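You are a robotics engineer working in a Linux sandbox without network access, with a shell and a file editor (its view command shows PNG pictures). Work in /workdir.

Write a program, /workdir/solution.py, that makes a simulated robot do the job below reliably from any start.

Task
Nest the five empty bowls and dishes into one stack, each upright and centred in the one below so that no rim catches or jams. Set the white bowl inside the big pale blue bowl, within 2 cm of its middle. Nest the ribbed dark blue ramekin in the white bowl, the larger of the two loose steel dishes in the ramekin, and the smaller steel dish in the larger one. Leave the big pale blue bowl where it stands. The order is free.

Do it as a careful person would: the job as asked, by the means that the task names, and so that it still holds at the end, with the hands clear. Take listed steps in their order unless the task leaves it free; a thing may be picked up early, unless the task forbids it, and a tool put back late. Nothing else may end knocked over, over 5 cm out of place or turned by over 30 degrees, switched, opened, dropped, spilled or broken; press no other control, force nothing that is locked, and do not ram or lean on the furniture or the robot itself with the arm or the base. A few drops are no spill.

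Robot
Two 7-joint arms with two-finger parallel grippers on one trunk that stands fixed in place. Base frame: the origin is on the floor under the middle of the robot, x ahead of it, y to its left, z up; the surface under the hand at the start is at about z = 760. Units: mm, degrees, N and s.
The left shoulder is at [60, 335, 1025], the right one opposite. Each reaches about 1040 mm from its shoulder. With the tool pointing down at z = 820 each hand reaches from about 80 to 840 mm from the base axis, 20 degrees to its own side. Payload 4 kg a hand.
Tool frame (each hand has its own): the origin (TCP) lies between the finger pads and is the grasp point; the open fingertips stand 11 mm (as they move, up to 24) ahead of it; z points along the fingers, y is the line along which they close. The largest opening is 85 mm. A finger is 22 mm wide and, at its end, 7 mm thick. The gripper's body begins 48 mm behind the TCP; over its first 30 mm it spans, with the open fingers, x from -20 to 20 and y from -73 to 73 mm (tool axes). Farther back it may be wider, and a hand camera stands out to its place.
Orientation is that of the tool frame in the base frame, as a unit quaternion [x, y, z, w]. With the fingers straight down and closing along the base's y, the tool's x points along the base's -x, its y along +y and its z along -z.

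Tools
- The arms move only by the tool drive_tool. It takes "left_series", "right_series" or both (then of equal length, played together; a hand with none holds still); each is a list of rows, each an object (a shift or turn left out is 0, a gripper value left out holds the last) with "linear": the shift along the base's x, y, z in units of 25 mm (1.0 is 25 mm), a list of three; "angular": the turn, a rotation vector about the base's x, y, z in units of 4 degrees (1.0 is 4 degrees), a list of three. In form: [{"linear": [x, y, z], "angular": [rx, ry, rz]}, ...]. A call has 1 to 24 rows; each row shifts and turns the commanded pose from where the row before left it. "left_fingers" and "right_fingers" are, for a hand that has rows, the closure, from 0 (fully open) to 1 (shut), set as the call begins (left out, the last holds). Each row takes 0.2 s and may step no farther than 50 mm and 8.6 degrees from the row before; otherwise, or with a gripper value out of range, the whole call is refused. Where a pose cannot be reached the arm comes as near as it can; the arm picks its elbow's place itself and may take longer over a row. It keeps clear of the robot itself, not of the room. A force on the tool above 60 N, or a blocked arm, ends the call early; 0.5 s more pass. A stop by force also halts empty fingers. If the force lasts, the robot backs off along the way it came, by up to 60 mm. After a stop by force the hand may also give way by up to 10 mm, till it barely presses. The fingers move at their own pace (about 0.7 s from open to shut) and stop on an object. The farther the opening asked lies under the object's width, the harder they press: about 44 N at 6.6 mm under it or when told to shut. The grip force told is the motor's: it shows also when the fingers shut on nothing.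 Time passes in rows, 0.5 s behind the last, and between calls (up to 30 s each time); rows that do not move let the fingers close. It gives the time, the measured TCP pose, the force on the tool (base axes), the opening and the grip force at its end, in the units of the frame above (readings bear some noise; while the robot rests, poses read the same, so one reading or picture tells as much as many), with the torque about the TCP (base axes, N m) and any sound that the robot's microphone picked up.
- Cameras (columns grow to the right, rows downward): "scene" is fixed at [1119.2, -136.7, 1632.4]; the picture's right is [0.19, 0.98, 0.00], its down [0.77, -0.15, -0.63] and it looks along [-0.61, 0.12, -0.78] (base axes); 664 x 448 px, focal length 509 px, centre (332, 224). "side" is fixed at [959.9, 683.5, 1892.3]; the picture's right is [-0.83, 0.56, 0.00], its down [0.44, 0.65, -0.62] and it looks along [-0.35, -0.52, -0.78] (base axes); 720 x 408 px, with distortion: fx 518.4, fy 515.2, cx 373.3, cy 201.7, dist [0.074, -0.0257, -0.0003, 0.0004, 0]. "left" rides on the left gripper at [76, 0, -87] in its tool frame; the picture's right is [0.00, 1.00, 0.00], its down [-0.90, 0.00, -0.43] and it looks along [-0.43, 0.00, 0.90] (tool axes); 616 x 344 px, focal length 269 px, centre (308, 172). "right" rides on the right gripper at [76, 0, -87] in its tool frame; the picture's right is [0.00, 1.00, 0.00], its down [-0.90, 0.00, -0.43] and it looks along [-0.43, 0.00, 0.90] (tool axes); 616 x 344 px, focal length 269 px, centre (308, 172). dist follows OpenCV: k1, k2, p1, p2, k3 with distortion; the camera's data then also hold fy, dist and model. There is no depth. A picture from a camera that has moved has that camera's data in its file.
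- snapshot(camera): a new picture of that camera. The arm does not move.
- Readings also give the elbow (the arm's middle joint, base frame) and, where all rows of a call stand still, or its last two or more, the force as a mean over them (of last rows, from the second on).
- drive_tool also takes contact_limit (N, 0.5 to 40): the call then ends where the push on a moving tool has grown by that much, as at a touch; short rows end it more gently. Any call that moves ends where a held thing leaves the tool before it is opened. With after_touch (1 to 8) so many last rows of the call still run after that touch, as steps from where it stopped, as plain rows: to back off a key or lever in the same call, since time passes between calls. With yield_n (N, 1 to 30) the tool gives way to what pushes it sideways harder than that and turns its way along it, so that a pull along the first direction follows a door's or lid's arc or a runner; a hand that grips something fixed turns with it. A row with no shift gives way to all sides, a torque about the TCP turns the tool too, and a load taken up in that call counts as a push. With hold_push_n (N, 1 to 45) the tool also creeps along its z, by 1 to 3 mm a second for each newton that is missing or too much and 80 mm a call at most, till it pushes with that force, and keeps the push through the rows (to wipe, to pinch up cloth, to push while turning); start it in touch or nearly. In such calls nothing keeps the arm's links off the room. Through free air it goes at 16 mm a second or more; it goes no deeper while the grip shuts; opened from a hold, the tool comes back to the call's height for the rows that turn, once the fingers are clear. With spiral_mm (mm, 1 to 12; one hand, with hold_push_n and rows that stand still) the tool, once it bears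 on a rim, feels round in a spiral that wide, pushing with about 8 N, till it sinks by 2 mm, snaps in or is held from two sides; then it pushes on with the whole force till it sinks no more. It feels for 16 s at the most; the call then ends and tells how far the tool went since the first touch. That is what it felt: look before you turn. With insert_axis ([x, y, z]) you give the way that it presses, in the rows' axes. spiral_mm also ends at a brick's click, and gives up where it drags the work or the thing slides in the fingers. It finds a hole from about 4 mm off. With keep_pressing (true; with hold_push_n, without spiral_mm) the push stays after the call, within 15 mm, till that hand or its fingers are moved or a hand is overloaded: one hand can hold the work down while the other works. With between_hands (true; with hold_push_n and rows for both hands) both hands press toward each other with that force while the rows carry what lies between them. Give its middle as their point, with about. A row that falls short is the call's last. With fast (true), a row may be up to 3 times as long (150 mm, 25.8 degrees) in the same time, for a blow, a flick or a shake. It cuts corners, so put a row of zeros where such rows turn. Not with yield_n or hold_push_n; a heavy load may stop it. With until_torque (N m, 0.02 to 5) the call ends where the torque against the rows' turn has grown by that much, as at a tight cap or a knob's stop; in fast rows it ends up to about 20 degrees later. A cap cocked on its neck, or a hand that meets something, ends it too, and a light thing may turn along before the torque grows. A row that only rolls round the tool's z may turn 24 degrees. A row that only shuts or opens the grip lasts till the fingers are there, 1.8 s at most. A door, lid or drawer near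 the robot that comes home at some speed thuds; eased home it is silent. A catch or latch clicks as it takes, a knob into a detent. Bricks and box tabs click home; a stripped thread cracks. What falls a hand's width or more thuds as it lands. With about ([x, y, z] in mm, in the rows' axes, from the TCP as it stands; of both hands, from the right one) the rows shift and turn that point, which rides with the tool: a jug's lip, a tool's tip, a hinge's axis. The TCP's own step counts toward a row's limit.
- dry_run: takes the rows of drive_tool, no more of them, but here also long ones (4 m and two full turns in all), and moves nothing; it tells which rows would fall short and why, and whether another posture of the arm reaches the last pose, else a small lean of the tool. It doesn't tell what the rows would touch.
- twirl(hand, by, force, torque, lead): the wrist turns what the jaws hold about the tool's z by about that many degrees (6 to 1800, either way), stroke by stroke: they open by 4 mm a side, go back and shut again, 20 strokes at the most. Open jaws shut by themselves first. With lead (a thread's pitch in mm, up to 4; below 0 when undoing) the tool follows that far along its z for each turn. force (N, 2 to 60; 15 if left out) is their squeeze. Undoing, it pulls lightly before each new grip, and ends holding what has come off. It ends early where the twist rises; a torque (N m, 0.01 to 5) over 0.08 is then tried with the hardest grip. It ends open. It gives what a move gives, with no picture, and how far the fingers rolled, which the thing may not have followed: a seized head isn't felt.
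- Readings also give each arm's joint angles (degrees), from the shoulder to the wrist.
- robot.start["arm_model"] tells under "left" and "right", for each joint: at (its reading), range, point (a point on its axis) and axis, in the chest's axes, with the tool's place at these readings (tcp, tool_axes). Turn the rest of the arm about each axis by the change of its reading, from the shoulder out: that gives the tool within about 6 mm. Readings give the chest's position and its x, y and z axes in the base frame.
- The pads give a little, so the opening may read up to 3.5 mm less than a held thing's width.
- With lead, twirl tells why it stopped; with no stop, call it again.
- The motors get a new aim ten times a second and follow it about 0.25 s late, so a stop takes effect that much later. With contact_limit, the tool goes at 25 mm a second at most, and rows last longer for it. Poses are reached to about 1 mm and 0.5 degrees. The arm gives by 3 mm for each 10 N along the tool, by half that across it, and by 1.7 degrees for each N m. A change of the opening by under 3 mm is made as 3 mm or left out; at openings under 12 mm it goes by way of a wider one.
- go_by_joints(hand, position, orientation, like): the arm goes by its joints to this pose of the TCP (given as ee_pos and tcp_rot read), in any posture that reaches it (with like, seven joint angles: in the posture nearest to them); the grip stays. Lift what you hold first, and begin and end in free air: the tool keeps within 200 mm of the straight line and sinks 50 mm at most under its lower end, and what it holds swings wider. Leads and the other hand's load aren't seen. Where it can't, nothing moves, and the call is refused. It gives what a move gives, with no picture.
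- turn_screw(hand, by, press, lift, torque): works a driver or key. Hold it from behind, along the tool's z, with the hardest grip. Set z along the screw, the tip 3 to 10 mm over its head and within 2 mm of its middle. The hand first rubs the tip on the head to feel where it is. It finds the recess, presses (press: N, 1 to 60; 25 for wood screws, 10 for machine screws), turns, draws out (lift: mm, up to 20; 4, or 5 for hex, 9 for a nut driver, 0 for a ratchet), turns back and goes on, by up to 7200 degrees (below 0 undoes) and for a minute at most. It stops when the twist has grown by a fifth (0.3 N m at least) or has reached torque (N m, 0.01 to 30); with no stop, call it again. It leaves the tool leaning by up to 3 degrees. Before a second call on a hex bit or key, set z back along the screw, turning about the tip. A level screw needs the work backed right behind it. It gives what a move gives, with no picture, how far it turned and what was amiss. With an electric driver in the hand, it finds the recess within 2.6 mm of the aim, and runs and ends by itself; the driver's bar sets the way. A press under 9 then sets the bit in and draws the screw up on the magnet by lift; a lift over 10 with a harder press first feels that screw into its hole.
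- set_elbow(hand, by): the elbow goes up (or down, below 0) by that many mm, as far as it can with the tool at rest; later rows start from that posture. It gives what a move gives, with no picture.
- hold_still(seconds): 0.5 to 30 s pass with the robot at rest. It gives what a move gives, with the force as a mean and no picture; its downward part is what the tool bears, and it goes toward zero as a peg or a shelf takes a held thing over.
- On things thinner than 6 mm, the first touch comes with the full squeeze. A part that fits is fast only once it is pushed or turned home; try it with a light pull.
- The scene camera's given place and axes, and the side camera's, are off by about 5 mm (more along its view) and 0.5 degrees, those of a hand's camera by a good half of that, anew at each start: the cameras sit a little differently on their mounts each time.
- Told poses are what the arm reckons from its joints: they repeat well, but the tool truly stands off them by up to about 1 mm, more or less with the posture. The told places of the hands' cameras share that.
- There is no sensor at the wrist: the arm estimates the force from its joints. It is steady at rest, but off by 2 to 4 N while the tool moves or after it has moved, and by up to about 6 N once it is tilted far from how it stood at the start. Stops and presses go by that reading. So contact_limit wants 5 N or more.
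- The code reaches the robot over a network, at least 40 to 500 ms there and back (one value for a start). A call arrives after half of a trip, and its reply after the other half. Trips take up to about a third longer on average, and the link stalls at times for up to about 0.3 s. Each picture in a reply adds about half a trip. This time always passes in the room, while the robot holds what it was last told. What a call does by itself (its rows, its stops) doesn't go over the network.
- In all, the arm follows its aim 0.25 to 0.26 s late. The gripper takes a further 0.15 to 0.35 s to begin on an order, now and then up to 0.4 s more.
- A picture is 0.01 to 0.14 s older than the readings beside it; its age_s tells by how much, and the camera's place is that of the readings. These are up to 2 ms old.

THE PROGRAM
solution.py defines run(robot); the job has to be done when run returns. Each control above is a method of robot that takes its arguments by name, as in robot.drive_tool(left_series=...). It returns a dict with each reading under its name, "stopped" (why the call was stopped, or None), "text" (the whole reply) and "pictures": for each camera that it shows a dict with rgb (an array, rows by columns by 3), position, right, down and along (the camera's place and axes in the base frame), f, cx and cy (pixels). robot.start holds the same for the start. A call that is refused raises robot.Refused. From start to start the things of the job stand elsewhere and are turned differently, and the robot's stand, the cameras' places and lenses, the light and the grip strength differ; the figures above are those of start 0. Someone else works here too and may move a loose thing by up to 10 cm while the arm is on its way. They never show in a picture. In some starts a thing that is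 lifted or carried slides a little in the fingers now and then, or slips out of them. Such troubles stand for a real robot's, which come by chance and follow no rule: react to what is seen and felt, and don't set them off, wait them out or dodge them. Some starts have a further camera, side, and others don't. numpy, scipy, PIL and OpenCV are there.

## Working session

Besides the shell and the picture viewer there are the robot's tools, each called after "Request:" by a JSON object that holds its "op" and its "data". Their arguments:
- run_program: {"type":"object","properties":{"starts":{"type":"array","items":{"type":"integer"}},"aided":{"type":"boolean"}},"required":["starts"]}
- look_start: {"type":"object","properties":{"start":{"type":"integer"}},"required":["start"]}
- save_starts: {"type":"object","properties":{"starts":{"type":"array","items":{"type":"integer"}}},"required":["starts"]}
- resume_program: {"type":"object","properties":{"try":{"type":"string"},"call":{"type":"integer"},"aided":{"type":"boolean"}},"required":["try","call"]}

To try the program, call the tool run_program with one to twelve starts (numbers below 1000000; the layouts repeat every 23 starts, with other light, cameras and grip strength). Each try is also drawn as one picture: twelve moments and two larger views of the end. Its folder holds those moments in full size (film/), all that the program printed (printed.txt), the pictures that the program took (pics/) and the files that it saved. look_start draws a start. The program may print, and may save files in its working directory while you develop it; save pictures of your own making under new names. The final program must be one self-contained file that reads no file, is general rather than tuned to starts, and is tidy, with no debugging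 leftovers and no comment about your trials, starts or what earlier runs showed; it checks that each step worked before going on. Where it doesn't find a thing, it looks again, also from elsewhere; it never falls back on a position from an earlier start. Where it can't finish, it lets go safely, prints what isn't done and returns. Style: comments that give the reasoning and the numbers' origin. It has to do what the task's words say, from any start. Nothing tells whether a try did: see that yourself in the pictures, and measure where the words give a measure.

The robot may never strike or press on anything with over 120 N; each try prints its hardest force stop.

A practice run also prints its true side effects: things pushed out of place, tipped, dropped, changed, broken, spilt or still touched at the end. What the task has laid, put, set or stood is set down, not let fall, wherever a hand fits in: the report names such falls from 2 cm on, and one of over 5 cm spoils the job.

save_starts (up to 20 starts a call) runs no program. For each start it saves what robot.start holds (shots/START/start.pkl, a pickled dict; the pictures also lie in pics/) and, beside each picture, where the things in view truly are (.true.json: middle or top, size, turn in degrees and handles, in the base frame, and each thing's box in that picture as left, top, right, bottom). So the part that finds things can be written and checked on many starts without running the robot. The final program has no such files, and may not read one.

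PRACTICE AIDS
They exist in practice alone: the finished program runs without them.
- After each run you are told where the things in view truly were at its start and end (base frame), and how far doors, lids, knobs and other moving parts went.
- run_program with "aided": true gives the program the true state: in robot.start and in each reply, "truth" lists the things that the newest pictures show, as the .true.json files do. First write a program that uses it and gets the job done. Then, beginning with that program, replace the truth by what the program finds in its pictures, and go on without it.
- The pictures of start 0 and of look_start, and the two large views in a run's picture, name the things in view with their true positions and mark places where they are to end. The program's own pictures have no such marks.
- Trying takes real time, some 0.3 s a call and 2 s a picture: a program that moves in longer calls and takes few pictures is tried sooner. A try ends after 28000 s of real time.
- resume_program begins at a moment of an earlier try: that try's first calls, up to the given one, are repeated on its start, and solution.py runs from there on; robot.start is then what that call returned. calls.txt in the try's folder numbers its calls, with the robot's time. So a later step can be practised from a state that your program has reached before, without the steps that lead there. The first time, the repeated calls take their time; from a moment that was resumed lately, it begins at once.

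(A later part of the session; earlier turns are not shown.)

```bash
cd /workdir && cat main.py
```

```text
"""Nest five bowls and dishes into one stack, from the biggest up.

Every vessel is known by its rim, a circle of known size that is fitted to the
edges in the pictures. The two china pieces are pinched at the wall. No finger
fits between a steel dish and what it goes into, so the dishes are held from
within by spread fingertips, which lets them be set right down.

Units: mm, degrees, N; places are in the base frame.
"""
from dataclasses import dataclass, field, replace
from typing import Callable, NamedTuple

import cv2
import numpy as np
from scipy.spatial.transform import Rotation

TABLE = 760.0  # height of the work surface, from the task
UP = np.array([0.0, 0.0, 1.0])
DOWN = Rotation.from_quat([0, 1, 0, 0])  # fingers straight down


class Setback(Exception):
    """A step didn't work; the text says what was seen or felt."""


def unit(v):
    return v / np.linalg.norm(v, axis=-1, keepdims=True)


def turn(axis, degrees):
    return Rotation.from_euler(axis, degrees, degrees=True)


def apart(a, b):
    """Level distance between two places."""
    return np.linalg.norm(np.asarray(a)[..., :2] - np.asarray(b)[..., :2], axis=-1)


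def tip_ahead(width):
    """How far the fingertips stand ahead of the TCP. They swing on 57 mm links:
    11 mm when open, 24 mm when shut."""
    return np.sqrt(56.8 ** 2 - (width / 2 - 5.4) ** 2) - 32.0


class Pose(NamedTuple):
    position: np.ndarray
    rotation: Rotation

    def raised(self, by):
        return Pose(self.position + by * UP, self.rotation)

    def drawn_back(self, by):
        return Pose(self.position - self.rotation.apply([0, 0, by]), self.rotation)

    def place_of(self, points):
        """Base-frame places of points given in the tool frame."""
        return self.position + self.rotation.apply(points)


# ---------------------------------------------------------------- the vessels
# What a rim looks like. The arguments are the slopes, per pixel outward, of log
# brightness and of log(blue / red); ratios don't care about exposure or colour
# cast. The divisors are the slopes of a faint but clear edge, so 1 means "edge".

def on_wood(light, cool):
    """Grey, white or blue inside, warmer wood outside; brightness goes either way."""
    return -cool / 0.04 + np.minimum(np.abs(light) / 0.15, 0.7)


def white_to_blue(light, cool):
    """The ramekin's white lining meets its blue glaze on top of the rim."""
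    return np.minimum(cool / 0.03, 0.5 - light / 0.04)


def white_on_blue(light, cool):
    return -light / 0.05 + cool / 0.06


def bright_in_dark(light, cool):
    """A nested steel dish is ringed by a shaded gap."""
    return -light / 0.07


def any_edge(light, cool):
    return np.hypot(light / 0.06, cool / 0.04)


@dataclass(frozen=True)
class Vessel:
    name: str
    radius: float  # of the edge that is seen, measured in close pictures
    height: float
    seat: float  # how high its foot stands over that of the vessel below, by touch
    alone: Callable  # how its rim looks on the table,
    nested: Callable  # on top of the stack,
    held: Callable  # and in the hand, against any background
    off_centre: float = 0.0  # the most that still counts as centred
    wall: tuple = None  # china: radius of the wall's middle at the rim, its flare, pinch depth
    spread: float = None  # steel: opening at which the fingertips meet the wall from within


BIG = Vessel("big pale blue bowl", 77.0, 56.0, 0.0, on_wood, on_wood, any_edge)
WHITE = Vessel("white bowl", 51.5, 46.0, 7.0, on_wood, white_on_blue, any_edge, 10.0, wall=(50.0, 17.0, 16.0))
RAMEKIN = Vessel("ramekin", 42.3, 46.0, 26.0, white_to_blue, white_to_blue, white_to_blue, 7.0,
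                 wall=(41.5, 4.0, 18.0))
LARGE = Vessel("larger steel dish", 33.6, 21.0, 7.3, on_wood, bright_in_dark, any_edge, 7.0, spread=44.0)
SMALL = Vessel("smaller steel dish", 27.5, 17.0, 4.2, on_wood, bright_in_dark, any_edge, 6.0, spread=32.0)
STACK = (BIG, WHITE, RAMEKIN, LARGE, SMALL)


@dataclass
class Rim:
    """A circle in space. A step is [shift x, y, z, tilt about x, y] in its own frame."""
    centre: np.ndarray
    radius: float
    frame: np.ndarray = field(default_factory=lambda: np.eye(3))
    support: float = 0.0  # the share of it, where in view, that lies on an edge

    @property
    def axis(self):
        return self.frame[:, 2]

    @property
    def tilt(self):
        return np.degrees(np.arccos(min(self.axis[2], 1.0)))

    def _stepped(self, steps):
        tilts = Rotation.from_rotvec(np.c_[steps[:, 3:5], np.zeros(len(steps))], degrees=True)
        return self.centre + steps[:, :3] @ self.frame.T, self.frame @ tilts.as_matrix()

    def moved(self, step):
        centres, frames = self._stepped(np.array([step], float))
        return replace(self, centre=centres[0], frame=frames[0])

    def spun(self, degrees):
        return replace(self, frame=self.frame @ turn("z", degrees).as_matrix())

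    def points(self, count, steps=np.zeros((1, 5)), grow=0.0):
        """Points round the circle, one set for each step."""
        centres, frames = self._stepped(steps)
        angles = np.arange(count) * 2 * np.pi / count
        flat = (self.radius + grow) * np.c_[np.cos(angles), np.sin(angles), np.zeros(count)]
        return centres[:, None] + flat @ frames.transpose(0, 2, 1)


def standing(vessel, place):
    """The rim of a vessel that stands on the table."""
    return Rim(np.array([place[0], place[1], TABLE + vessel.height]), vessel.radius)


def nested_in(vessel, below):
    """The rim of a vessel that sits level and centred in the rim below."""
    level = STACK.index(vessel)
    height = TABLE + sum(v.seat for v in STACK[:level + 1]) + vessel.height
    depth = max(below.centre[2] - height, 0.0)
    return Rim(np.r_[(below.centre - depth * below.axis)[:2], height], vessel.radius)


# --------------------------------------------------------------------- seeing

class View:
    """One picture, with its camera and its colour slopes."""

    def __init__(self, picture, mount=np.zeros(6)):
        self.origin = np.array(picture["position"], float)
        self.axes = np.array([picture[k] for k in ("right", "down", "along")], float)
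        self.focal = np.array([picture["f"], picture.get("fy", picture["f"])])
        self.middle = np.array([picture["cx"], picture["cy"]]) - 0.5  # pixel centres lie at halves
        self.dist = picture.get("dist")
        self.mount = mount  # how far the camera is off its told place and axes
        # The blur and the floor of 15 keep the grain of dark parts from making edges.
        log = np.log(cv2.GaussianBlur(picture["rgb"].astype(np.float32), (0, 0), 0.8) + 15)
        light, cool = log.mean(axis=2), log[..., 2] - log[..., 0]
        self.colour = np.dstack([light, cool, log[..., 1] - light])
        self.slopes = np.dstack([cv2.Sobel(c, -1, dx, 1 - dx, scale=1 / 8)
                                 for c in (light, cool) for dx in (1, 0)])
        self.free = np.zeros(light.shape, np.uint8)
        self.free[3:-3, 3:-3] = 1

    def hide(self, points):
        """Leave out the part of the picture that a body with these corners covers."""
        hull = cv2.convexHull(self.project(np.reshape(points, (-1, 3))).astype(np.int32))
        cv2.fillConvexPoly(self.free, hull, 0)
        cv2.polylines(self.free, [hull], True, 0, 5)

    def hide_fingers(self, tool, width):
        # Pad, its back, inner and outer link; each end is (half width, y from, y to, z).
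        y, tip = width / 2 - 1, tip_ahead(width)
        parts = (((12, y, y + 10, tip + 1), (12, y, y + 10, tip - 39)),
                 ((8, y, y + 15, tip - 6), (8, y, y + 18, tip - 39)),
                 ((19, y, y + 16, tip - 41), (19, 6, 28, -62)),
                 ((13, y + 12, y + 36, tip - 46), (13, 50, 70, -75)))
        for side in (-1, 1):
            for part in parts:
                self.hide(tool.place_of([(sign * x, side * y, z) for x, *ys, z in part
                                         for sign in (-1, 1) for y in ys]))

    def project(self, points, mount=None):
        mount = self.mount if mount is None else mount
        twist = Rotation.from_rotvec(mount[3:], degrees=True).as_matrix()
        local = ((points - self.origin) @ self.axes.T - mount[:3]) @ twist
        xy = np.clip(local[..., :2] / np.maximum(local[..., 2:], 1.0), -9, 9)
        if self.dist is not None:
            k1, k2, p1, p2, k3 = self.dist
            r2 = np.minimum((xy * xy).sum(-1, keepdims=True), 1.0)  # the model ends at the corners
            skew = p2 * xy[..., :1] + p1 * xy[..., 1:]
            xy = xy * (1 + r2 * (k1 + r2 * (k2 + r2 * k3)) + 2 * skew) + r2 * [p2, p1]
        return xy * self.focal + self.middle

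    @staticmethod
    def sample(image, pixels):
        rows = pixels.astype(np.float32)
        return np.concatenate([cv2.remap(image, rows[i:i + 30000], None, cv2.INTER_LINEAR)  # remap's row limit
                               for i in range(0, len(rows), 30000)])

    def outline(self, points):
        """Pixels of closed curves, and the way out of the curve at each."""
        pixels = self.project(points)
        along = np.roll(pixels, -1, axis=-2) - np.roll(pixels, 1, axis=-2)
        across = unit(np.stack([along[..., 1], -along[..., 0]], axis=-1) + 1e-9)
        outward = (across * (pixels - pixels.mean(axis=-2, keepdims=True))).sum(axis=(-1, -2), keepdims=True)
        return pixels, across * np.sign(outward)

    def edge(self, pixels, outward, look):
        """How much like the rim each pixel looks, and whether it is in view. A slope
        along the curve counts against it: that is print, grain or clutter."""
        light_x, light_y, cool_x, cool_y = np.moveaxis(self.sample(self.slopes, pixels), -1, 0)
        x, y = outward[..., 0], outward[..., 1]
        strength = look(light_x * x + light_y * y, cool_x * x + cool_y * y)
        crosswise = np.hypot((light_x * y - light_y * x) / 0.1, (cool_x * y - cool_y * x) / 0.04)
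        free = self.sample(self.free, pixels) > 0
        return np.maximum(strength - crosswise, 0) * free, free


LEAST_SEEN = 0.4  # a rim that shows less than this share of itself is marked down
RIGID = 1e-3  # the slack of a measure that isn't to be fitted


def rate(rim, steps, views, look, count=32):
    """Score from 0 to 1 of the rim at each of these steps."""
    scores = []
    for first in range(0, len(steps), 10000):
        points = rim.points(count, steps[first:first + 10000])
        edges = [view.edge(*view.outline(points), look) for view in views]
        total = sum(np.tanh(strength).sum(-1) for strength, _ in edges)
        seen = sum(free.sum(-1) for _, free in edges)
        scores.append(total / np.maximum(seen, LEAST_SEEN * count * len(views)))
    return np.concatenate(scores)


def refine(rim, views, look, slack, mount_slack=(RIGID,) * 6, start=np.zeros(5)):
    """Pull the rim onto the nearest edges by least squares, in a window that shrinks
    from 3 pixels to 1. slack is how far each part of a step, or of the camera's
    mount, is expected to be off. Gives the rim and the change of the mount."""
    count, offsets = 90, np.arange(-8, 8.1, 0.5)
    prior = np.maximum(np.r_[slack, mount_slack], RIGID)
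    x = np.r_[start, np.zeros(6)]

    def pixels_at(view, x):
        return view.project(rim.points(count, x[None, :5])[0], view.mount + x[5:])

    for window in np.geomspace(3.0, 0.9, 7):
        rows, gaps, hits, seen = [np.diag(1 / prior)], [-x / prior], 0.0, 0
        for view in views:
            pixels = pixels_at(view, x)
            outward = view.outline(rim.points(count, x[None, :5])[0])[1][:, None]
            strength, free = view.edge(pixels[:, None] + offsets[:, None] * outward, outward, look)
            free = free[:, np.abs(offsets) <= 2].all(axis=1)
            before, here, after = strength[:, :-2], strength[:, 1:-1], strength[:, 2:]
            bend = np.maximum(2 * here - before - after, 1e-6)
            where = offsets[1:-1] + 0.25 * np.clip((after - before) / bend, -1, 1)  # top of a parabola
            peak = (here > before) & (here >= after) & free[:, None]
            vote = peak * np.tanh(here) ** 2 * np.exp(-0.5 * (where / window) ** 2)
            weight, gap = vote.max(axis=1), where[np.arange(count), vote.argmax(axis=1)]
            slope = np.stack([((pixels_at(view, x + nudge) - pixels) * outward[:, 0]).sum(-1) / 0.1
                              for nudge in 0.1 * np.eye(11)], axis=1)
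            trust = np.sqrt(weight) / 2.0  # neighbours err alike, so each counts as 2 pixels of noise
            rows.append(slope * trust[:, None])
            gaps.append(gap * trust)
            hits, seen = hits + weight.sum(), seen + free.sum()
        x += np.linalg.lstsq(np.vstack(rows), np.concatenate(gaps), rcond=None)[0]
    return replace(rim.moved(x[:5]), support=hits / max(seen, LEAST_SEEN * count * len(views))), x[5:]


def find(rim, views, look, scope, slack=None):
    """The best fitting rim within scope (a step, either way) of this one."""
    scope = np.array(scope, float)
    basin = np.array([1.5, 1.5, 4.0, 6.0, 6.0])  # a guess this near already meets the edges
    random = np.random.default_rng(0)
    count = int(np.clip(3 * np.prod(np.maximum(scope / basin, 1)), 600, 200000))
    steps = random.uniform(-1, 1, (count, 5)) * scope
    for keep, share in ((max(count // 400, 12), 1.0), (8, 0.4)):
        best = steps[np.argsort(-rate(rim, steps, views, look))[:keep]]
        jitter = random.uniform(-1, 1, (40, *best.shape)) * np.minimum(basin, scope) * share
        steps = np.vstack([best, (best + jitter).reshape(-1, 5)])
    best = steps[rate(rim, steps, views, look).argmax()]
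    return refine(rim, views, look, scope if slack is None else slack, start=best)[0]


def likely_places(vessel, views):
    """Places within reach where the vessel may stand, the likeliest first, from far views."""
    pitch = 4.0  # two pixels of the fixed cameras
    xs, ys = np.arange(350, 1080, pitch), np.arange(-720, 720, pitch)
    grid = np.stack(np.meshgrid(xs, ys, indexing="ij"), axis=-1).reshape(-1, 2)
    steps = np.c_[grid, np.zeros((len(grid), 3))]
    rim = standing(vessel, (0, 0))
    inner, outer = rim.points(8, steps, -0.45 * rim.radius), rim.points(8, steps, 14)
    total, seen = np.zeros((2, len(xs), len(ys)))
    leeway = np.ones((5, 5), np.uint8)  # the cameras disagree by some 8 mm
    for view in views:
        inside = view.project(inner)
        shown = (view.sample(view.free, inside) > 0).mean(axis=1) > 0.7
        cooler = (np.median(view.sample(view.colour, inside)[..., 1], axis=1)
                  - np.percentile(view.sample(view.colour, view.project(outer))[..., 1], 40, axis=1))
        score = np.clip(cooler / 0.15, 0, 1) * shown  # all five are less red than wood within
        tried = score > 0.2
        score[~tried] = 0
        if tried.any():
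            score[tried] *= rate(rim, steps[tried], [view], vessel.alone)
        score = score.reshape(total.shape)
< truncated lines 322-631 >
...search(self, vessel):
        """It isn't where it was: look over the table, first with the fixed cameras,
        then also with the hands' from above, and try the likely places."""
        for arm in self.arms:
            arm.park()
        views, tried = self.fixed_views(), []
        for sweep in (False, True):
            if sweep:
                for y in (420, 140, -140, -420):
                    views += self.nearest_arm((0, y)).look(np.array([640.0, y, TABLE]), 2, distance=400)
            taken = [self.rims[BIG]] if vessel is not BIG else []
            for place in self.ranked_places(vessel, views, taken)[:3]:
                if all(apart(place, earlier) > 40 for earlier in tried):
                    tried.append(place)
                    found = self.spot_on_table(self.nearest_arm(place), vessel, place, 3)
                    if found:
                        self.rims[vessel] = found[0]
                        return
        raise Setback(f"the {vessel.name} wasn't found standing upright")

    def note(self, vessel, rim):
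        """Keep a vessel's new place; the stack goes with the big bowl."""
        if vessel is BIG:
            for inner in self.nested[1:]:
                shift = rim.centre - self.rims[BIG].centre
                self.rims[inner] = replace(self.rims[inner], centre=self.rims[inner].centre + shift)
        self.rims[vessel] = rim
        if abs(rim.centre[2] - TABLE - vessel.height) < 2:
            self.table.append(rim.centre[:2])

    def locate(self, arm, vessel, count=2):
        """Measure a vessel that stands on the table; gives the close pictures."""
        count = 3 if arm.mount is None else count
        found = self.spot_on_table(self.use(arm), vessel, self.rims[vessel].centre, count)
        if not found:
            self.search(vessel)
            raise Setback(f"the {vessel.name} wasn't where it had been")
        self.note(vessel, found[0])
        return found[1]

    def in_stack(self, vessel, views):
        """The rim of the vessel on top of the stack: first near its seat, then askew."""
        seat = nested_in(vessel, self.rims[self.nested[-1]])
        rim = find(seat, views, vessel.nested, (8, 8, 4, 8, 8))
        if rim.support < FOUND + 0.15:
            seat.centre[2] += 12
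            rim = max(rim, find(seat, views, vessel.nested, (45, 45, 24, 35, 35)), key=lambda r: r.support)
        return rim if rim.support > FOUND else None

    def inspect(self, arm):
        """Measure the stack with this arm's camera; gives the pictures."""
        views = self.locate(arm, BIG, 3)
        for vessel in self.nested[1:][-2:]:
            rim = find(self.rims[vessel], views, vessel.nested, (5, 5, 3, 5, 5))
            if vessel is self.nested[-1] and rim.support > FOUND:
                self.rims[vessel] = rim
        return views

    def fault(self, vessel):
        """What is wrong with the way a vessel sits in the one below, or None."""
        rim, seat = self.rims[vessel], nested_in(vessel, self.rims[STACK[STACK.index(vessel) - 1]])
        off, high = apart(rim.centre, seat.centre), rim.centre[2] - seat.centre[2]
        if off > vessel.off_centre or rim.tilt > 6 or abs(high) > 4:
            return f"the {vessel.name} sits {off:.0f} mm off centre, {high:.0f} mm high, {rim.tilt:.0f} degrees askew"
        return None

    # ---- planning

    def obstacles(self, vessel):
        """Rims that the hand has to keep off; what is inside the ramekin lies lower."""
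        return [rim for other, rim in self.rims.items() if other is not vessel]

    def lift_for(self, vessel, rim):
        """How far a vessel has to rise from this place to travel."""
        near = [other.centre[2] + OVER for other in self.obstacles(vessel)
                if apart(other.centre, rim.centre) < other.radius + vessel.radius + 25]
        return max(near + [TABLE + CARRY]) + vessel.height - rim.centre[2]

    def plan(self, arm, vessel, source, goal, into_stack):
        """The cheapest grip for this move, as (cost, grip, source rim spun for it)."""
        options = [(np.inf, None, source)]
        for grip in grips(vessel, into_stack):
            taking, spun = best_spin(arm, grip, source, self.lift_for(vessel, source), self.obstacles(vessel))
            if taking < np.inf:
                setting, _ = best_spin(arm, grip, goal, self.lift_for(vessel, goal))
                options.append((grip.cost + taking + setting, grip, spun))
        return min(options, key=lambda option: option[0])

    def seat(self, vessel):
        return nested_in(vessel, self.rims[self.nested[-1]])

    def direct(self, vessel, source):
        """The cost of taking a vessel from there into the stack, and the arm for it."""
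        return min(((self.plan(arm, vessel, source, self.seat(vessel), True)[0], arm) for arm in self.arms),
                   key=lambda option: option[0])

    def halfway_spot(self, arm, vessel):
        """A bare spot that this arm can bring the vessel to, and from which it can go
        into the stack. The table is convex, so it runs between places where vessels stood."""
        corners = np.array(self.table + [rim.centre[:2] for rim in self.rims.values()], np.float32)
        hull = cv2.convexHull(corners)
        spots = np.array([(x, y) for x in np.arange(400, 900, 15.0) for y in np.arange(-500, 500, 15.0)
                          if cv2.pointPolygonTest(hull, (x, y), True) > -10])
        gaps = np.min([apart(spots, rim.centre) - rim.radius - vessel.radius for rim in self.rims.values()], axis=0)
        spots, gaps = spots[gaps > 28], gaps[gaps > 28]
        if len(spots):
            costs = (400 * clutter(self.fixed_views(), spots, vessel.radius + 20) + np.maximum(55 - gaps, 0)
                     + 0.05 * apart(spots, self.rims[vessel].centre))
            for spot in spots[np.argsort(costs)]:
                rim = standing(vessel, spot)
                easy = [other for other in self.arms if apart(spot, other.shoulder) < Arm.REACH - 30]
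                if (any(self.plan(other, vessel, rim, self.seat(vessel), True)[0] < np.inf for other in easy)
                        and self.plan(arm, vessel, self.rims[vessel], rim, False)[0] < np.inf):
                    return rim
        raise Setback(f"no arm can take the {vessel.name} to the stack")

    # ---- handling

    def pick_up(self, arm, vessel, grip, source):
        on_table = source.centre[2] < TABLE + vessel.height + 2
        entry = 32.0 if grip.kind == "pinch" else 24.0  # leaves the tips some 15 mm over the rim
        outside = grip.tool(source).drawn_back(entry)
        high = outside.drawn_back(40)
        arm.go(*([high] if arm.stretch(high) < arm.REACH + 6 else []), outside, speed=120, width=grip.ready)
        # A last look, since it may have been moved while the hand came.
        seen = find(source, [arm.view()], vessel.alone if on_table else vessel.nested, (5, 5, 0, 0, 0))
        if seen.support < 0.8 * FOUND or apart(seen.centre, source.centre) > 4:
            raise Setback(f"the {vessel.name} has been moved")
        tool = grip.tool(source)
        arm.go(tool, speed=20, contact_limit=8)
        arm.settle(tool)
        arm.set_fingers(grip.holding)
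        self.load = (arm, vessel, grip, source)
        arm.go(tool.raised(self.lift_for(vessel, source)), speed=40)
        view = self.check_hold()
        slid = self.load[2].offset[2] - grip.offset[2]
        if grip.kind == "pinch" and slid > 8:
            raise Setback(f"the {vessel.name} has slid {slid:.0f} mm in the fingers")
        return view

    def check_hold(self):
        """See that the vessel is still held and how it lies in the hand now."""
        arm, vessel, grip, source = self.load
        view = arm.view()
        # Flat pads let it slide along them and turn about the closing line, but little else.
        scope, slack = (((8, 2, 9, 3, 12), (4, 1.5, 5, 1.5, 5)) if grip.kind == "pinch" else
                        ((4, 2, 3, 4, 8), (2, 1.5, 1.5, 2, 3)))
        rim = find(grip.rim(arm.pose, vessel), [view], vessel.held, scope, slack)
        if rim.support < FOUND or (grip.kind == "pinch" and arm.read("width") < 2):
            raise Setback(f"the {vessel.name} isn't seen in the fingers")
        self.load = (arm, vessel, grip.as_seen(arm.pose, rim), source)
        view.hide(np.vstack([rim.points(24, grow=3), rim.points(24, np.array([[0, 0, -vessel.height, 0, 0]]), -5)]))
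        return view

    def carry_over(self, goal):
        """Carry the load low, rising only near taller vessels, till it hangs level over
        the goal. Gives the goal's rim, spun as the hand will set it."""
        arm, vessel, grip, _ = self.load
        cost, goal = best_spin(arm, grip, goal, self.lift_for(vessel, goal), roll=arm.roll)
        if cost == np.inf:
            raise Setback(f"the place for the {vessel.name} is out of reach")
        start = grip.rim(arm.pose, vessel)
        spins = [np.degrees(np.arctan2(rim.frame[1, 0], rim.frame[0, 0])) for rim in (start, goal)]
        rolled = arm.roll_and_lean(grip.tool(goal))[0] - arm.roll
        spin = rolled + (spins[1] - spins[0] - rolled + 180) % 360 - 180  # the way the wrist can go
        shares = np.linspace(0, 1, int(apart(start.centre, goal.centre) / 10 + abs(spin) / 30) + 2)
        way = [Rim(start.centre + share * (goal.centre - start.centre), vessel.radius).spun(spins[0] + share * spin)
               for share in shares]
        heights = np.array([rim.centre[2] + self.lift_for(vessel, rim) for rim in way])
        for rim in way:  # ramps of two up for one along, in place of steps
            rim.centre[2] = max(heights - 2 * apart([other.centre for other in way], rim.centre))
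        arm.go(*[grip.tool(rim) for rim in way], speed=90)
        return goal

    def set_down(self, goal):
        """Lower the load till it is borne, let go and draw the hand back."""
        arm, vessel, grip, _ = self.load
        tool = grip.tool(goal)
        above = Pose(np.r_[tool.position[:2], arm.pose.position[2]], tool.rotation)
        arm.go(above)
        arm.go(tool.raised(3.5), speed=15, contact_limit=8)
        arm.settle(tool.raised(3.5))
        # At rest the force is steady to 0.5 N, and the arm takes 3 N for a millimetre.
        free = arm.step_down(1.0)
        for _ in range(6):
            force = arm.step_down(1.0)
            if force > free + 2.0:
                break
            free = min(free, force)
        self.let_go()
        self.rims[vessel] = goal

    def let_go(self):
        arm, _, grip, _ = self.load
        arm.set_fingers(grip.loose)
        self.load = None
        arm.go(arm.pose.drawn_back(30), speed=40)
        arm.rise(arm.pose.position[2] + 35)

    def follow_stack(self, view):
        """With the load overhead, see by the big bowl's rim that the stack hasn't been moved."""
        rim = find(self.rims[BIG], [view], BIG.alone, (5, 5, 0, 0, 0))
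        if rim.support < FOUND or apart(rim.centre, self.rims[BIG].centre) > 3:
            rim = find(self.rims[BIG], [view], BIG.alone, (120, 120, 0, 0, 0))
            if rim.support < FOUND:
                raise Setback("the big bowl isn't seen under the hand")
            self.note(BIG, rim)
            return True
        return False

    def move(self, arm, vessel, goal=None):
        """Take a vessel to a spot on the table, or else into the stack."""
        _, grip, source = self.plan(arm, vessel, self.rims[vessel], goal or self.seat(vessel), goal is None)
        if grip is None:
            raise Setback(f"the {vessel.name} is out of the {arm.side} arm's reach")
        self.pick_up(arm, vessel, grip, source)
        for _ in range(3):
            spun = self.carry_over(goal or self.seat(vessel))
            view = self.check_hold()
            if goal or not self.follow_stack(view):
                return self.set_down(spun)
        raise Setback("the stack keeps being moved")

    def recover(self):
        """After a setback: put back what is still held, and bring the hands up."""
        if self.load:
            arm, vessel, grip, source = self.load
            below = grip.rim(arm.pose, vessel)
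            try:
                arm.rise(arm.pose.position[2] + max(self.lift_for(vessel, below), 0))
                self.check_hold()
                self.set_down(self.carry_over(replace(source, frame=np.eye(3))))
            except Setback:
                # It is gone, or it bears on something: it is to be looked for under the hand.
                self.rims[vessel] = standing(vessel, grip.rim(arm.pose, vessel).centre)
                self.let_go()
        for arm in self.arms:
            if arm.pose.position[2] < 890:
                arm.rise(900)

    def nest(self, vessel):
        """One go at getting a vessel into the stack. Gives True once it is seen to sit well."""
        if apart(self.rims[vessel].centre, self.rims[BIG].centre) > BIG.radius + vessel.radius:
            cost, arm = self.direct(vessel, self.rims[vessel])
            if cost == np.inf:
                arm = self.nearest_arm(self.rims[vessel].centre)
                if arm.mount is None:
                    self.inspect(arm)
                self.locate(arm, vessel)
                if self.direct(vessel, self.rims[vessel])[0] == np.inf:
                    self.move(arm, vessel, self.halfway_spot(arm, vessel))
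                return False
            self.inspect(arm)
            self.locate(arm, vessel)
        else:
            # It came down in or by the stack, or sits badly: take it up and set it anew.
            arm = self.nearest_arm(self.rims[BIG].centre)
            rim = self.in_stack(vessel, self.inspect(arm))
            if rim:
                self.rims[vessel] = rim
            else:
                self.locate(arm, vessel)
        self.move(arm, vessel)
        rim = self.in_stack(vessel, self.inspect(arm))
        if not rim:
            raise Setback(f"the {vessel.name} isn't seen in the stack")
        self.rims[vessel] = rim
        if self.fault(vessel):
            raise Setback(self.fault(vessel))
        return True

    def work(self):
        self.survey()
        for vessel in STACK[1:]:
            for _ in range(8):
                try:
                    if self.nest(vessel):
                        self.nested.append(vessel)
                        print(f"The {vessel.name} sits in the {self.nested[-2].name}.")
                        break
                except Setback as setback:
                    print(f"Setback with the {vessel.name}: {setback}.")
                    self.recover()
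            else:
                return


def run(robot):
    job = Job(robot)
    try:
        job.work()
        for arm in job.arms:
            arm.park()
    except Setback as setback:
        print(f"Stopped: {setback}.")
    left = [vessel.name for vessel in STACK if vessel not in job.nested]
    print("Not nested: " + ", ".join(left) + "." if left else "All five are nested.")
```

```bash
cd /workdir && cat dev.py && ls runs && ls runs/009_start0 | head -30
```

```text
# ======================= DEV WRAPPER =======================
import pickle, traceback, sys, time as _time
_LOG=open('log.txt','w'); _P=[]; _S={'truth':{}, 't':0, 'n':0}
_NAMES={77.0:'wash bowl',51.5:'rice bowl',42.3:'ramekin',33.6:'weighing dish',27.5:'small weighing dish'}
_H={'wash bowl':56,'rice bowl':46,'ramekin':46,'weighing dish':21,'small weighing dish':17}
def log(*a):
    _LOG.write('%5.1f #%d '%(_S['t'],_S['n'])+' '.join(str(x) for x in a)+'\n'); _LOG.flush()
def print(*a): log('>>>',*a)
def _truth(o):
    for t in o.get('truth') or []:
        if t['name'] in _H and 'centre' in t:
            old=_S['truth'].get(t['name'])
            _S['truth'][t['name']]=t
            if old and np.linalg.norm(np.array(old['centre'])-t['centre'])>3.5: log('   truth',t['name'],'->',t['centre'],'tilt',t['tilt'])
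class _Rb:
    def __init__(s,r): s.r=r; s.start=r.start; s.Refused=r.Refused; s.st=dict(r.start); _truth(r.start)
    def drive_tool(s,**k):
        o=s.r.drive_tool(**k); _S['n']+=1; _S['t']=o['t']; s.st.update(o)
        if o['stopped']: log('STOP',o['stopped'])
        h='left' if 'left_series' in k else 'right'
        if np.linalg.norm(o[h+'_contact_force'])>7: log('force',h,o[h+'_contact_force'],o[h+'_ee_pos'])
        return o
    def snapshot(s,camera):
        o=s.r.snapshot(camera=camera); _S['n']+=1; _truth(o)
        p=dict(o['pictures'][camera]); p['cam']=camera; p['truth']=o.get('truth'); p['st']={k:v for k,v in s.st.items() if k not in('pictures','truth','text','arm_model')}
        f=sys._getframe(1); names=[]
        while f and len(names)<5: names.append(f.f_code.co_name); f=f.f_back
        p['tag']='%d %s'%(len(_P),[n for n in names if n not in('view','look','<listcomp>')][0]); p['n']=_S['n']; p['file']='pics/%03d_%s.png'%(_S['n'],camera); p.pop('rgb')
        _P.append(p); return o
_find=find
def find(rim,views,look,scope,slack=None):
    t=_time.time(); r=_find(rim,views,look,scope,slack); n=_NAMES[rim.radius]; T=_S['truth'].get(n)
    e=''
    if T: e='err %s ttilt %s'%((r.centre-r.axis*_H[n]/2-T['centre']).round(1),T['tilt'])
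    log('  find',sys._getframe(1).f_code.co_name,n,'pic',len(_P)-1,'x%d'%len(views),'scope',scope[0],'sup %.2f'%r.support,'c',r.centre.round(1),'tilt %.1f'%r.tilt,e)
    _P and _P[-1].setdefault('finds',[]).append(dict(n=n,nv=len(views),centre=r.centre,frame=r.frame,radius=r.radius,sup=r.support,mount=views[0].mount,c0=rim.centre,f0=rim.frame,look=look.__name__,scope=scope,slack=slack,who=sys._getframe(1).f_code.co_name))
    return r
def _wrap(cls,name,show):
    f=getattr(cls,name)
    def g(s,*a,**k):
        r=f(s,*a,**k); log(name,show(s,r,*a,**k)); return r
    setattr(cls,name,g)
_wrap(Arm,'step_down',lambda s,r,*a:'z %.1f F %s w %s'%(s.pose.position[2],s.read('contact_force'),s.read('width')))
_wrap(Arm,'settle',lambda s,r,g:(s.pose.position-g.position).round(1))
_wrap(Arm,'set_fingers',lambda s,r,w:'%s -> %s g %s F %s z %.1f roll %d stretch %d'%(w,s.read('width'),s.read('grip_force'),s.read('contact_force'),s.pose.position[2],s.roll,s.stretch(s.pose)))
_wrap(Job,'check_hold',lambda s,r:'%s %s %s'%(s.load[2].kind,s.load[2].offset.round(1),(DOWN.inv()*s.load[2].rotation).as_rotvec(degrees=True).round(1)))
_run=run
def run(robot):
    try: _run(_Rb(robot))
    except Exception: log(traceback.format_exc()); raise
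    finally:
        pickle.dump(_P,open('meta.pkl','wb'))
        log('END',{n:(t['centre'],t['tilt']) for n,t in _S['truth'].items()})
003_start0
004_start0
005_start1
006_start0
007_start1
007_start2
007_start3
007_start4
008_start2
009_start0
calls.txt
film
film.png
log.txt
meta.pkl
pics
printed.txt
solution.py
```

```bash
cd /workdir && sed -n 320,634p main.py
```

```text
        score = score.reshape(total.shape)
        total += cv2.dilate(score, leeway) + 0.1 * score
        seen += cv2.dilate(shown.reshape(total.shape).astype(np.uint8), leeway)
    mean = (total / (seen + 0.5)).ravel()
    places = []
    for _ in range(6):
        places.append(grid[mean.argmax()])
        mean[apart(grid, places[-1]) < 50] = -1
    return places


def clutter(views, spots, radius):
    """For each spot, how far the colours round it stray from those of the bare table."""
    discs = np.hstack([Rim(TABLE * UP, r).points(16, np.c_[spots, np.zeros((len(spots), 3))])
                       for r in np.linspace(8, radius, 5)])
    total, seen = np.zeros((2, len(spots)))
    for view in views:
        pixels = view.project(discs)
        shown = (view.sample(view.free, pixels) > 0).all(axis=1)
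        if shown.any():
            tints = view.sample(view.colour, pixels)[..., 1:]
            stray = np.linalg.norm((tints - np.median(tints[shown], axis=(0, 1))) * [1, 2], axis=-1)
            total += np.percentile(stray, 95, axis=1) * shown
            seen += shown
    return np.where(seen > 0, total / np.maximum(seen, 1), 1.0)


# ------------------------------------------------------------------- the arms

class Arm:
    REACH = 724.0  # shoulder to wrist; the links make 735, and a straight arm is ill to steer
    WRIST = 309.5  # wrist to TCP, from the arm model
    CAMERA = np.array([76.0, 0.0, -87.0])

    def __init__(self, robot, side, readings):
        self.robot, self.side, self.readings = robot, side, readings
        self.shoulder = np.array([60.0, 335.0 if side == "left" else -335.0, 1025.0])
        model = robot.start["arm_model"][side]
        self.roll_sign = -np.sign(np.dot(model["axis"][6], model["tool_axes"][2]))
        self.mount = None  # the camera's offset, once it has been measured

    def read(self, name):
        return self.readings[f"{self.side}_{name}"]

    @property
    def pose(self):
        return Pose(np.array(self.read("ee_pos"), float), Rotation.from_quat(self.read("tcp_rot")))

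    def bearing(self, position):
        return np.degrees(np.arctan2(*(position - self.shoulder)[1::-1]))

    def stretch(self, pose):
        return np.linalg.norm(pose.drawn_back(self.WRIST).position - self.shoulder)

    def roll_and_lean(self, pose):
        """Split the tool's turn into its lean (a rotation vector) and its roll. At a
        roll of 0 or 360 the camera's side faces the shoulder, and there the last
        joint has its stop, so rolls are kept between and never taken the short way."""
        lean = Rotation.align_vectors([pose.rotation.apply([0, 0, 1])], [-UP])[0]
        x, y, _ = (lean.inv() * pose.rotation).apply([-1, 0, 0])
        return (np.degrees(np.arctan2(y, x)) - self.bearing(pose.position)) % 360, lean.as_rotvec()

    def posed(self, position, roll, lean=(0, 0, 0)):
        return Pose(position, Rotation.from_rotvec(lean) * turn("z", roll + self.bearing(position)) * DOWN)

    @property
    def roll(self):
        """The roll now; near the stop, the last joint tells which side of it the hand is on."""
        by_joint = 180 + self.roll_sign * self.read("joint angles")[6]
        return by_joint + (self.roll_and_lean(self.pose)[0] - by_joint + 180) % 360 - 180

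    def _drive(self, rows, width=None, **options):
        if width is not None:
            options[f"{self.side}_fingers"] = float(1 - width / 85)
        for first in range(0, len(rows), 24):
            try:
                reply = self.robot.drive_tool(**{f"{self.side}_series": rows[first:first + 24]}, **options)
            except self.robot.Refused as refusal:
                raise Setback(f"a move of the {self.side} arm was refused: {refusal}") from None
            self.readings.update(reply)
            if reply["stopped"]:
                raise Setback(reply["stopped"])

    def go(self, *goals, speed=200.0, width=None, **options):
        """Move through these poses, easing in and out. Raises if stopped or short."""
        start = self.pose
        keys = np.array([np.r_[start.position, self.roll, self.roll_and_lean(start)[1]]]
                        + [np.r_[goal.position, np.hstack(self.roll_and_lean(goal))] for goal in goals])
        marks, last = [0.0], start
        for a, b, goal in zip(keys, keys[1:], goals):
            swing = abs(b[3] - a[3]) + abs(self.bearing(b[:3]) - self.bearing(a[:3]))
            swing = np.hypot(swing, np.degrees(np.linalg.norm(b[4:] - a[4:])))
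            # Rows last 0.2 s and may turn 8.6 degrees.
            marks.append(marks[-1] + max(np.linalg.norm(b[:3] - a[:3]) / (0.2 * speed), swing / 7.5, 1e-3))
        paces = np.minimum(1.0, np.r_[0.4, np.ones(max(int(np.ceil(marks[-1] - 0.8)), 0)), 0.4])
        rows = []
        for mark in np.cumsum(paces) / paces.sum() * marks[-1]:
            key = np.array([np.interp(mark, marks, column) for column in keys.T])
            pose = self.posed(key[:3], key[3], key[4:])
            twist = (pose.rotation * last.rotation.inv()).as_rotvec(degrees=True)
            rows.append({"linear": ((pose.position - last.position) / 25).tolist(), "angular": (twist / 4).tolist()})
            last = pose
        self._drive(rows + [{"linear": [0, 0, 0]}], width, **options)
        miss = np.linalg.norm(self.pose.position - last.position)
        if miss > 8:
            raise Setback(f"the {self.side} arm stopped {miss:.0f} mm short of its aim")

    def settle(self, goal):
        """Work off the millimetre by which a move misses."""
        for _ in range(3):
            if np.linalg.norm(self.pose.position - goal.position) > 0.5:
                self.go(goal)

    def step_down(self, by):
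        """One short step; gives the upward force at rest after it."""
        self._drive([{"linear": [0, 0, -by / 25]}] + [{"linear": [0, 0, 0]}] * 2)
        return self.read("contact_force")[2]

    def set_fingers(self, width):
        self._drive([{"linear": [0, 0, 0]}] * 4, width)

    def rise(self, height):
        """Go up to this height, drawing the hand in if the arm is too short for it."""
        goal = self.pose.raised(max(height - self.pose.position[2], 0.0))
        inward = unit((self.shoulder - goal.position) * [1, 1, 0])
        self.go(Pose(goal.position + 1.2 * max(self.stretch(goal) - self.REACH - 4, 0) * inward, goal.rotation))

    def park(self):
        """Out to its own side, off the table and out of the other arm's way."""
        goal = self.posed(np.array([400.0, 1.5 * self.shoulder[1], 1020.0]), np.clip(self.roll, 70, 290))
        if np.linalg.norm(self.pose.position - goal.position) > 20:
            self.go(goal)

    def view(self):
        view = View(self.robot.snapshot(camera=self.side)["pictures"][self.side],
                    np.zeros(6) if self.mount is None else self.mount)
        view.hide_fingers(self.pose, self.read("width"))
        return view

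    def look(self, point, count, distance=195.0):
        """Pictures of a point from several sides. The camera stands 16 degrees off the
        vertical, which shows a bowl whole and above the fingers. Where that is out of
        reach, the hand leans about the point toward the shoulder."""
        offset = distance * np.array([np.sin(np.radians(16)), 0, -np.cos(np.radians(16))]) - self.CAMERA
        level = unit(np.cross(point - self.shoulder, UP))

        def viewpoint(roll):
            for lean in range(0, 61, 3):
                rotation = self.posed(point, roll, np.radians(lean) * level).rotation
                pose = Pose(point + rotation.apply(offset), rotation)
                if self.stretch(pose) <= self.REACH - 10:
                    break
            return pose

        rolls = {1: [np.clip(self.roll, 110, 250)], 2: [115, 245], 3: [70, 180, 290]}[count]
        views = []
        for roll in rolls if self.roll < 180 else rolls[::-1]:
            self.go(viewpoint(roll))
            views.append(self.view())
        return views


# ------------------------------------------------------------------ the grips

@dataclass
class Grip:
    """How a vessel is held: the tool's pose in the frame of its rim, and the openings."""
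    kind: str
    offset: np.ndarray
    rotation: Rotation
    ready: float  # opening on the way in
    holding: float
    loose: float  # opening to let go
    cost: float = 0.0

    def tool(self, rim):
        return Pose(rim.centre + rim.frame @ self.offset, Rotation.from_matrix(rim.frame) * self.rotation)

    def rim(self, tool, vessel):
        frame = (tool.rotation * self.rotation.inv()).as_matrix()
        return Rim(tool.position - frame @ self.offset, vessel.radius, frame)

    def as_seen(self, tool, rim):
        return replace(self, offset=rim.frame.T @ (tool.position - rim.centre),
                       rotation=Rotation.from_matrix(rim.frame.T) * tool.rotation)


def grips(vessel, into_stack):
    """The ways to hold a vessel. The fingers close along the rim's y; a pitch about
    that line leaves the pads flat on the wall and lengthens the reach."""
    if vessel.wall:
        radius, flare, depth = vessel.wall
        for side in (1, -1):
            for pitch in (0, 10, 20, 30):
                # Leaning with the wall's flare keeps the vessel level.
                rotation = DOWN * turn("x", side * flare) * turn("y", pitch)
                offset = np.array([0, side * radius, 0]) + rotation.apply([0, 0, depth - tip_ahead(5)])
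                yield Grip("pinch", offset, rotation, 26, 0, 15, cost=pitch)
        return
    # Only the last 6.5 mm of a finger are bare pad, and the link behind it would push
    # the dish off, so the tips go in 5 mm. Opened 6 mm further, their springs hold it.
    yield Grip("within", (tip_ahead(vessel.spread) - 5.0) * UP, DOWN,
               vessel.spread - 14, vessel.spread + 6, vessel.spread - 8)
    if not into_stack:
        # Across the outside, to fetch a far dish; the tips stay 5 mm over the table.
        width = 2 * vessel.radius
        for pitch in (10, 20, 30, 40):
            rotation = DOWN * turn("y", pitch)
            lowest = tip_ahead(width) * np.cos(np.radians(pitch)) + 11 * np.sin(np.radians(pitch))
            offset = rotation.apply([0, 0, (vessel.height - 5 - lowest) / np.cos(np.radians(pitch))])
            yield Grip("across", offset, rotation, min(width + 18, 85), width - 5, width + 12, cost=40 + pitch)


def clearance(tool, width, rims):
    """The least gap between the hand, as balls, and the walls below these rims."""
    y, tip = width / 2, tip_ahead(width)
    half = np.array([(0, y + 3, tip - 5, 7), (0, y + 7, tip - 14, 8), (0, y + 8, tip - 28, 9),
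                     (0, y + 28, tip - 52, 12), (0, 60, -70, 18), (76, 25, -87, 25)])
    balls = np.vstack([half, half * [1, -1, 1, 1]])
    places = tool.place_of(balls[:, :3])
    return min([(np.hypot(apart(places, rim.centre) - rim.radius, np.maximum(places[:, 2] - rim.centre[2], 0))
                 - balls[:, 3]).min() for rim in rims], default=np.inf)


def best_spin(arm, grip, rim, lift, obstacles=(), roll=180.0):
    """The vessels are round, so the hand may come from any side. Gives the cost of the
    best side (inf if none is in reach, also at this lift) and the rim spun to it."""
    best = (np.inf, rim)
    for spin in range(0, 360, 15):
        spun = rim.spun(spin)
        tool = grip.tool(spun)
        stretch = max(arm.stretch(tool), arm.stretch(tool.raised(lift)))
        if stretch > arm.REACH:
            continue
        rolled = arm.roll_and_lean(tool)[0]
        if not 50 <= rolled <= 310:  # the elbow's swing moves the joint's stop by some 20 degrees
            continue
        cost = (0.3 * max(stretch - 660, 0) + 0.03 * abs(rolled - roll)
                + 3 * max(15 - clearance(tool, grip.ready, obstacles), 0)
                + 20 * tool.rotation.apply([0, 0, -1])[0])  # other people's things stand at the back
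        best = min(best, (cost, spun), key=lambda option: option[0])
    return best


# -------------------------------------------------------------------- the job

FOUND = 0.45  # support of a rim that is really there
CARRY = 36.0  # a carried foot clears dishes and flat clutter (21 mm) by 15 mm, and has no far fall
OVER = 13.0  # gap kept over the rims of taller vessels


class Job:
    def __init__(self, robot):
        self.robot = robot
        readings = dict(robot.start)
        self.arms = [Arm(robot, side, readings) for side in ("left", "right")]
        self.rims = {}  # where each vessel was last seen
        self.nested = [BIG]  # the stack so far, as checked
        self.table = []  # places where vessels have stood, so surely table
        self.load = None  # (arm, vessel, grip, where it was picked up) while something is held

    # ---- finding things

    def fixed_views(self):
        return [View(self.robot.snapshot(camera=name)["pictures"][name])
                for name in self.robot.start["pictures"] if name not in ("left", "right")]

    def ranked_places(self, vessel, views, taken):
        return [place for place in likely_places(vessel, views)
                if all(apart(place, rim.centre) > rim.radius + 0.5 * vessel.radius for rim in taken)]

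    def survey(self):
        """Rough places of all five; the ramekin's blue and the big bowl's size are the
        surest signs, so these two choose first."""
        views = {name: View(picture) for name, picture in self.robot.start["pictures"].items()}
        for arm in self.arms:
            views[arm.side].hide_fingers(arm.pose, arm.read("width"))
        for vessel in (BIG, RAMEKIN, WHITE, SMALL, LARGE):
            places = self.ranked_places(vessel, views.values(), self.rims.values())
            self.rims[vessel] = standing(vessel, places[0] if places else (600, 0))

    def use(self, arm):
        for other in self.arms:
            if other is not arm:
                other.park()
        return arm

    def nearest_arm(self, place):
        return self.use(min(self.arms, key=lambda arm: apart(arm.shoulder, place)))

    def spot_on_table(self, arm, vessel, place, count):
        """Look for the vessel round a place; it may have been moved by 10 cm. Gives the
        rim and centred close pictures of it, or None."""
        rim = standing(vessel, place)
        rim = find(rim, arm.look(rim.centre, 1, distance=290), vessel.alone, (135, 135, 0, 0, 0))
        if rim.support < 0.7 * FOUND:
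            return None
        views = arm.look(rim.centre, count)
        if arm.mount is None:
            # A hand's camera is up to 3 mm off its told place. That error turns with the
            # hand while the vessel stays, so pictures from three sides tell it.
            rim = find(rim, views, vessel.alone, (8, 8, 0, 0, 0))
            rim, mount = refine(rim, views, vessel.alone, (5, 5, 0, 0, 0), (2, 2, 2, 0.3, 0.3, 0.3))
            if rim.support > FOUND:
                arm.mount = mount
                for view in views:
                    view.mount = mount
        rim = find(rim, views, vessel.alone, (8, 8, 0, 0, 0))
        return (rim, views) if rim.support > FOUND else None

    def search(self, vessel):
        """It isn't where it was: look over the table, first with the fixed cameras,
        then also with the hands' from above, and try the likely places."""
        for arm in self.arms:
            arm.park()
```

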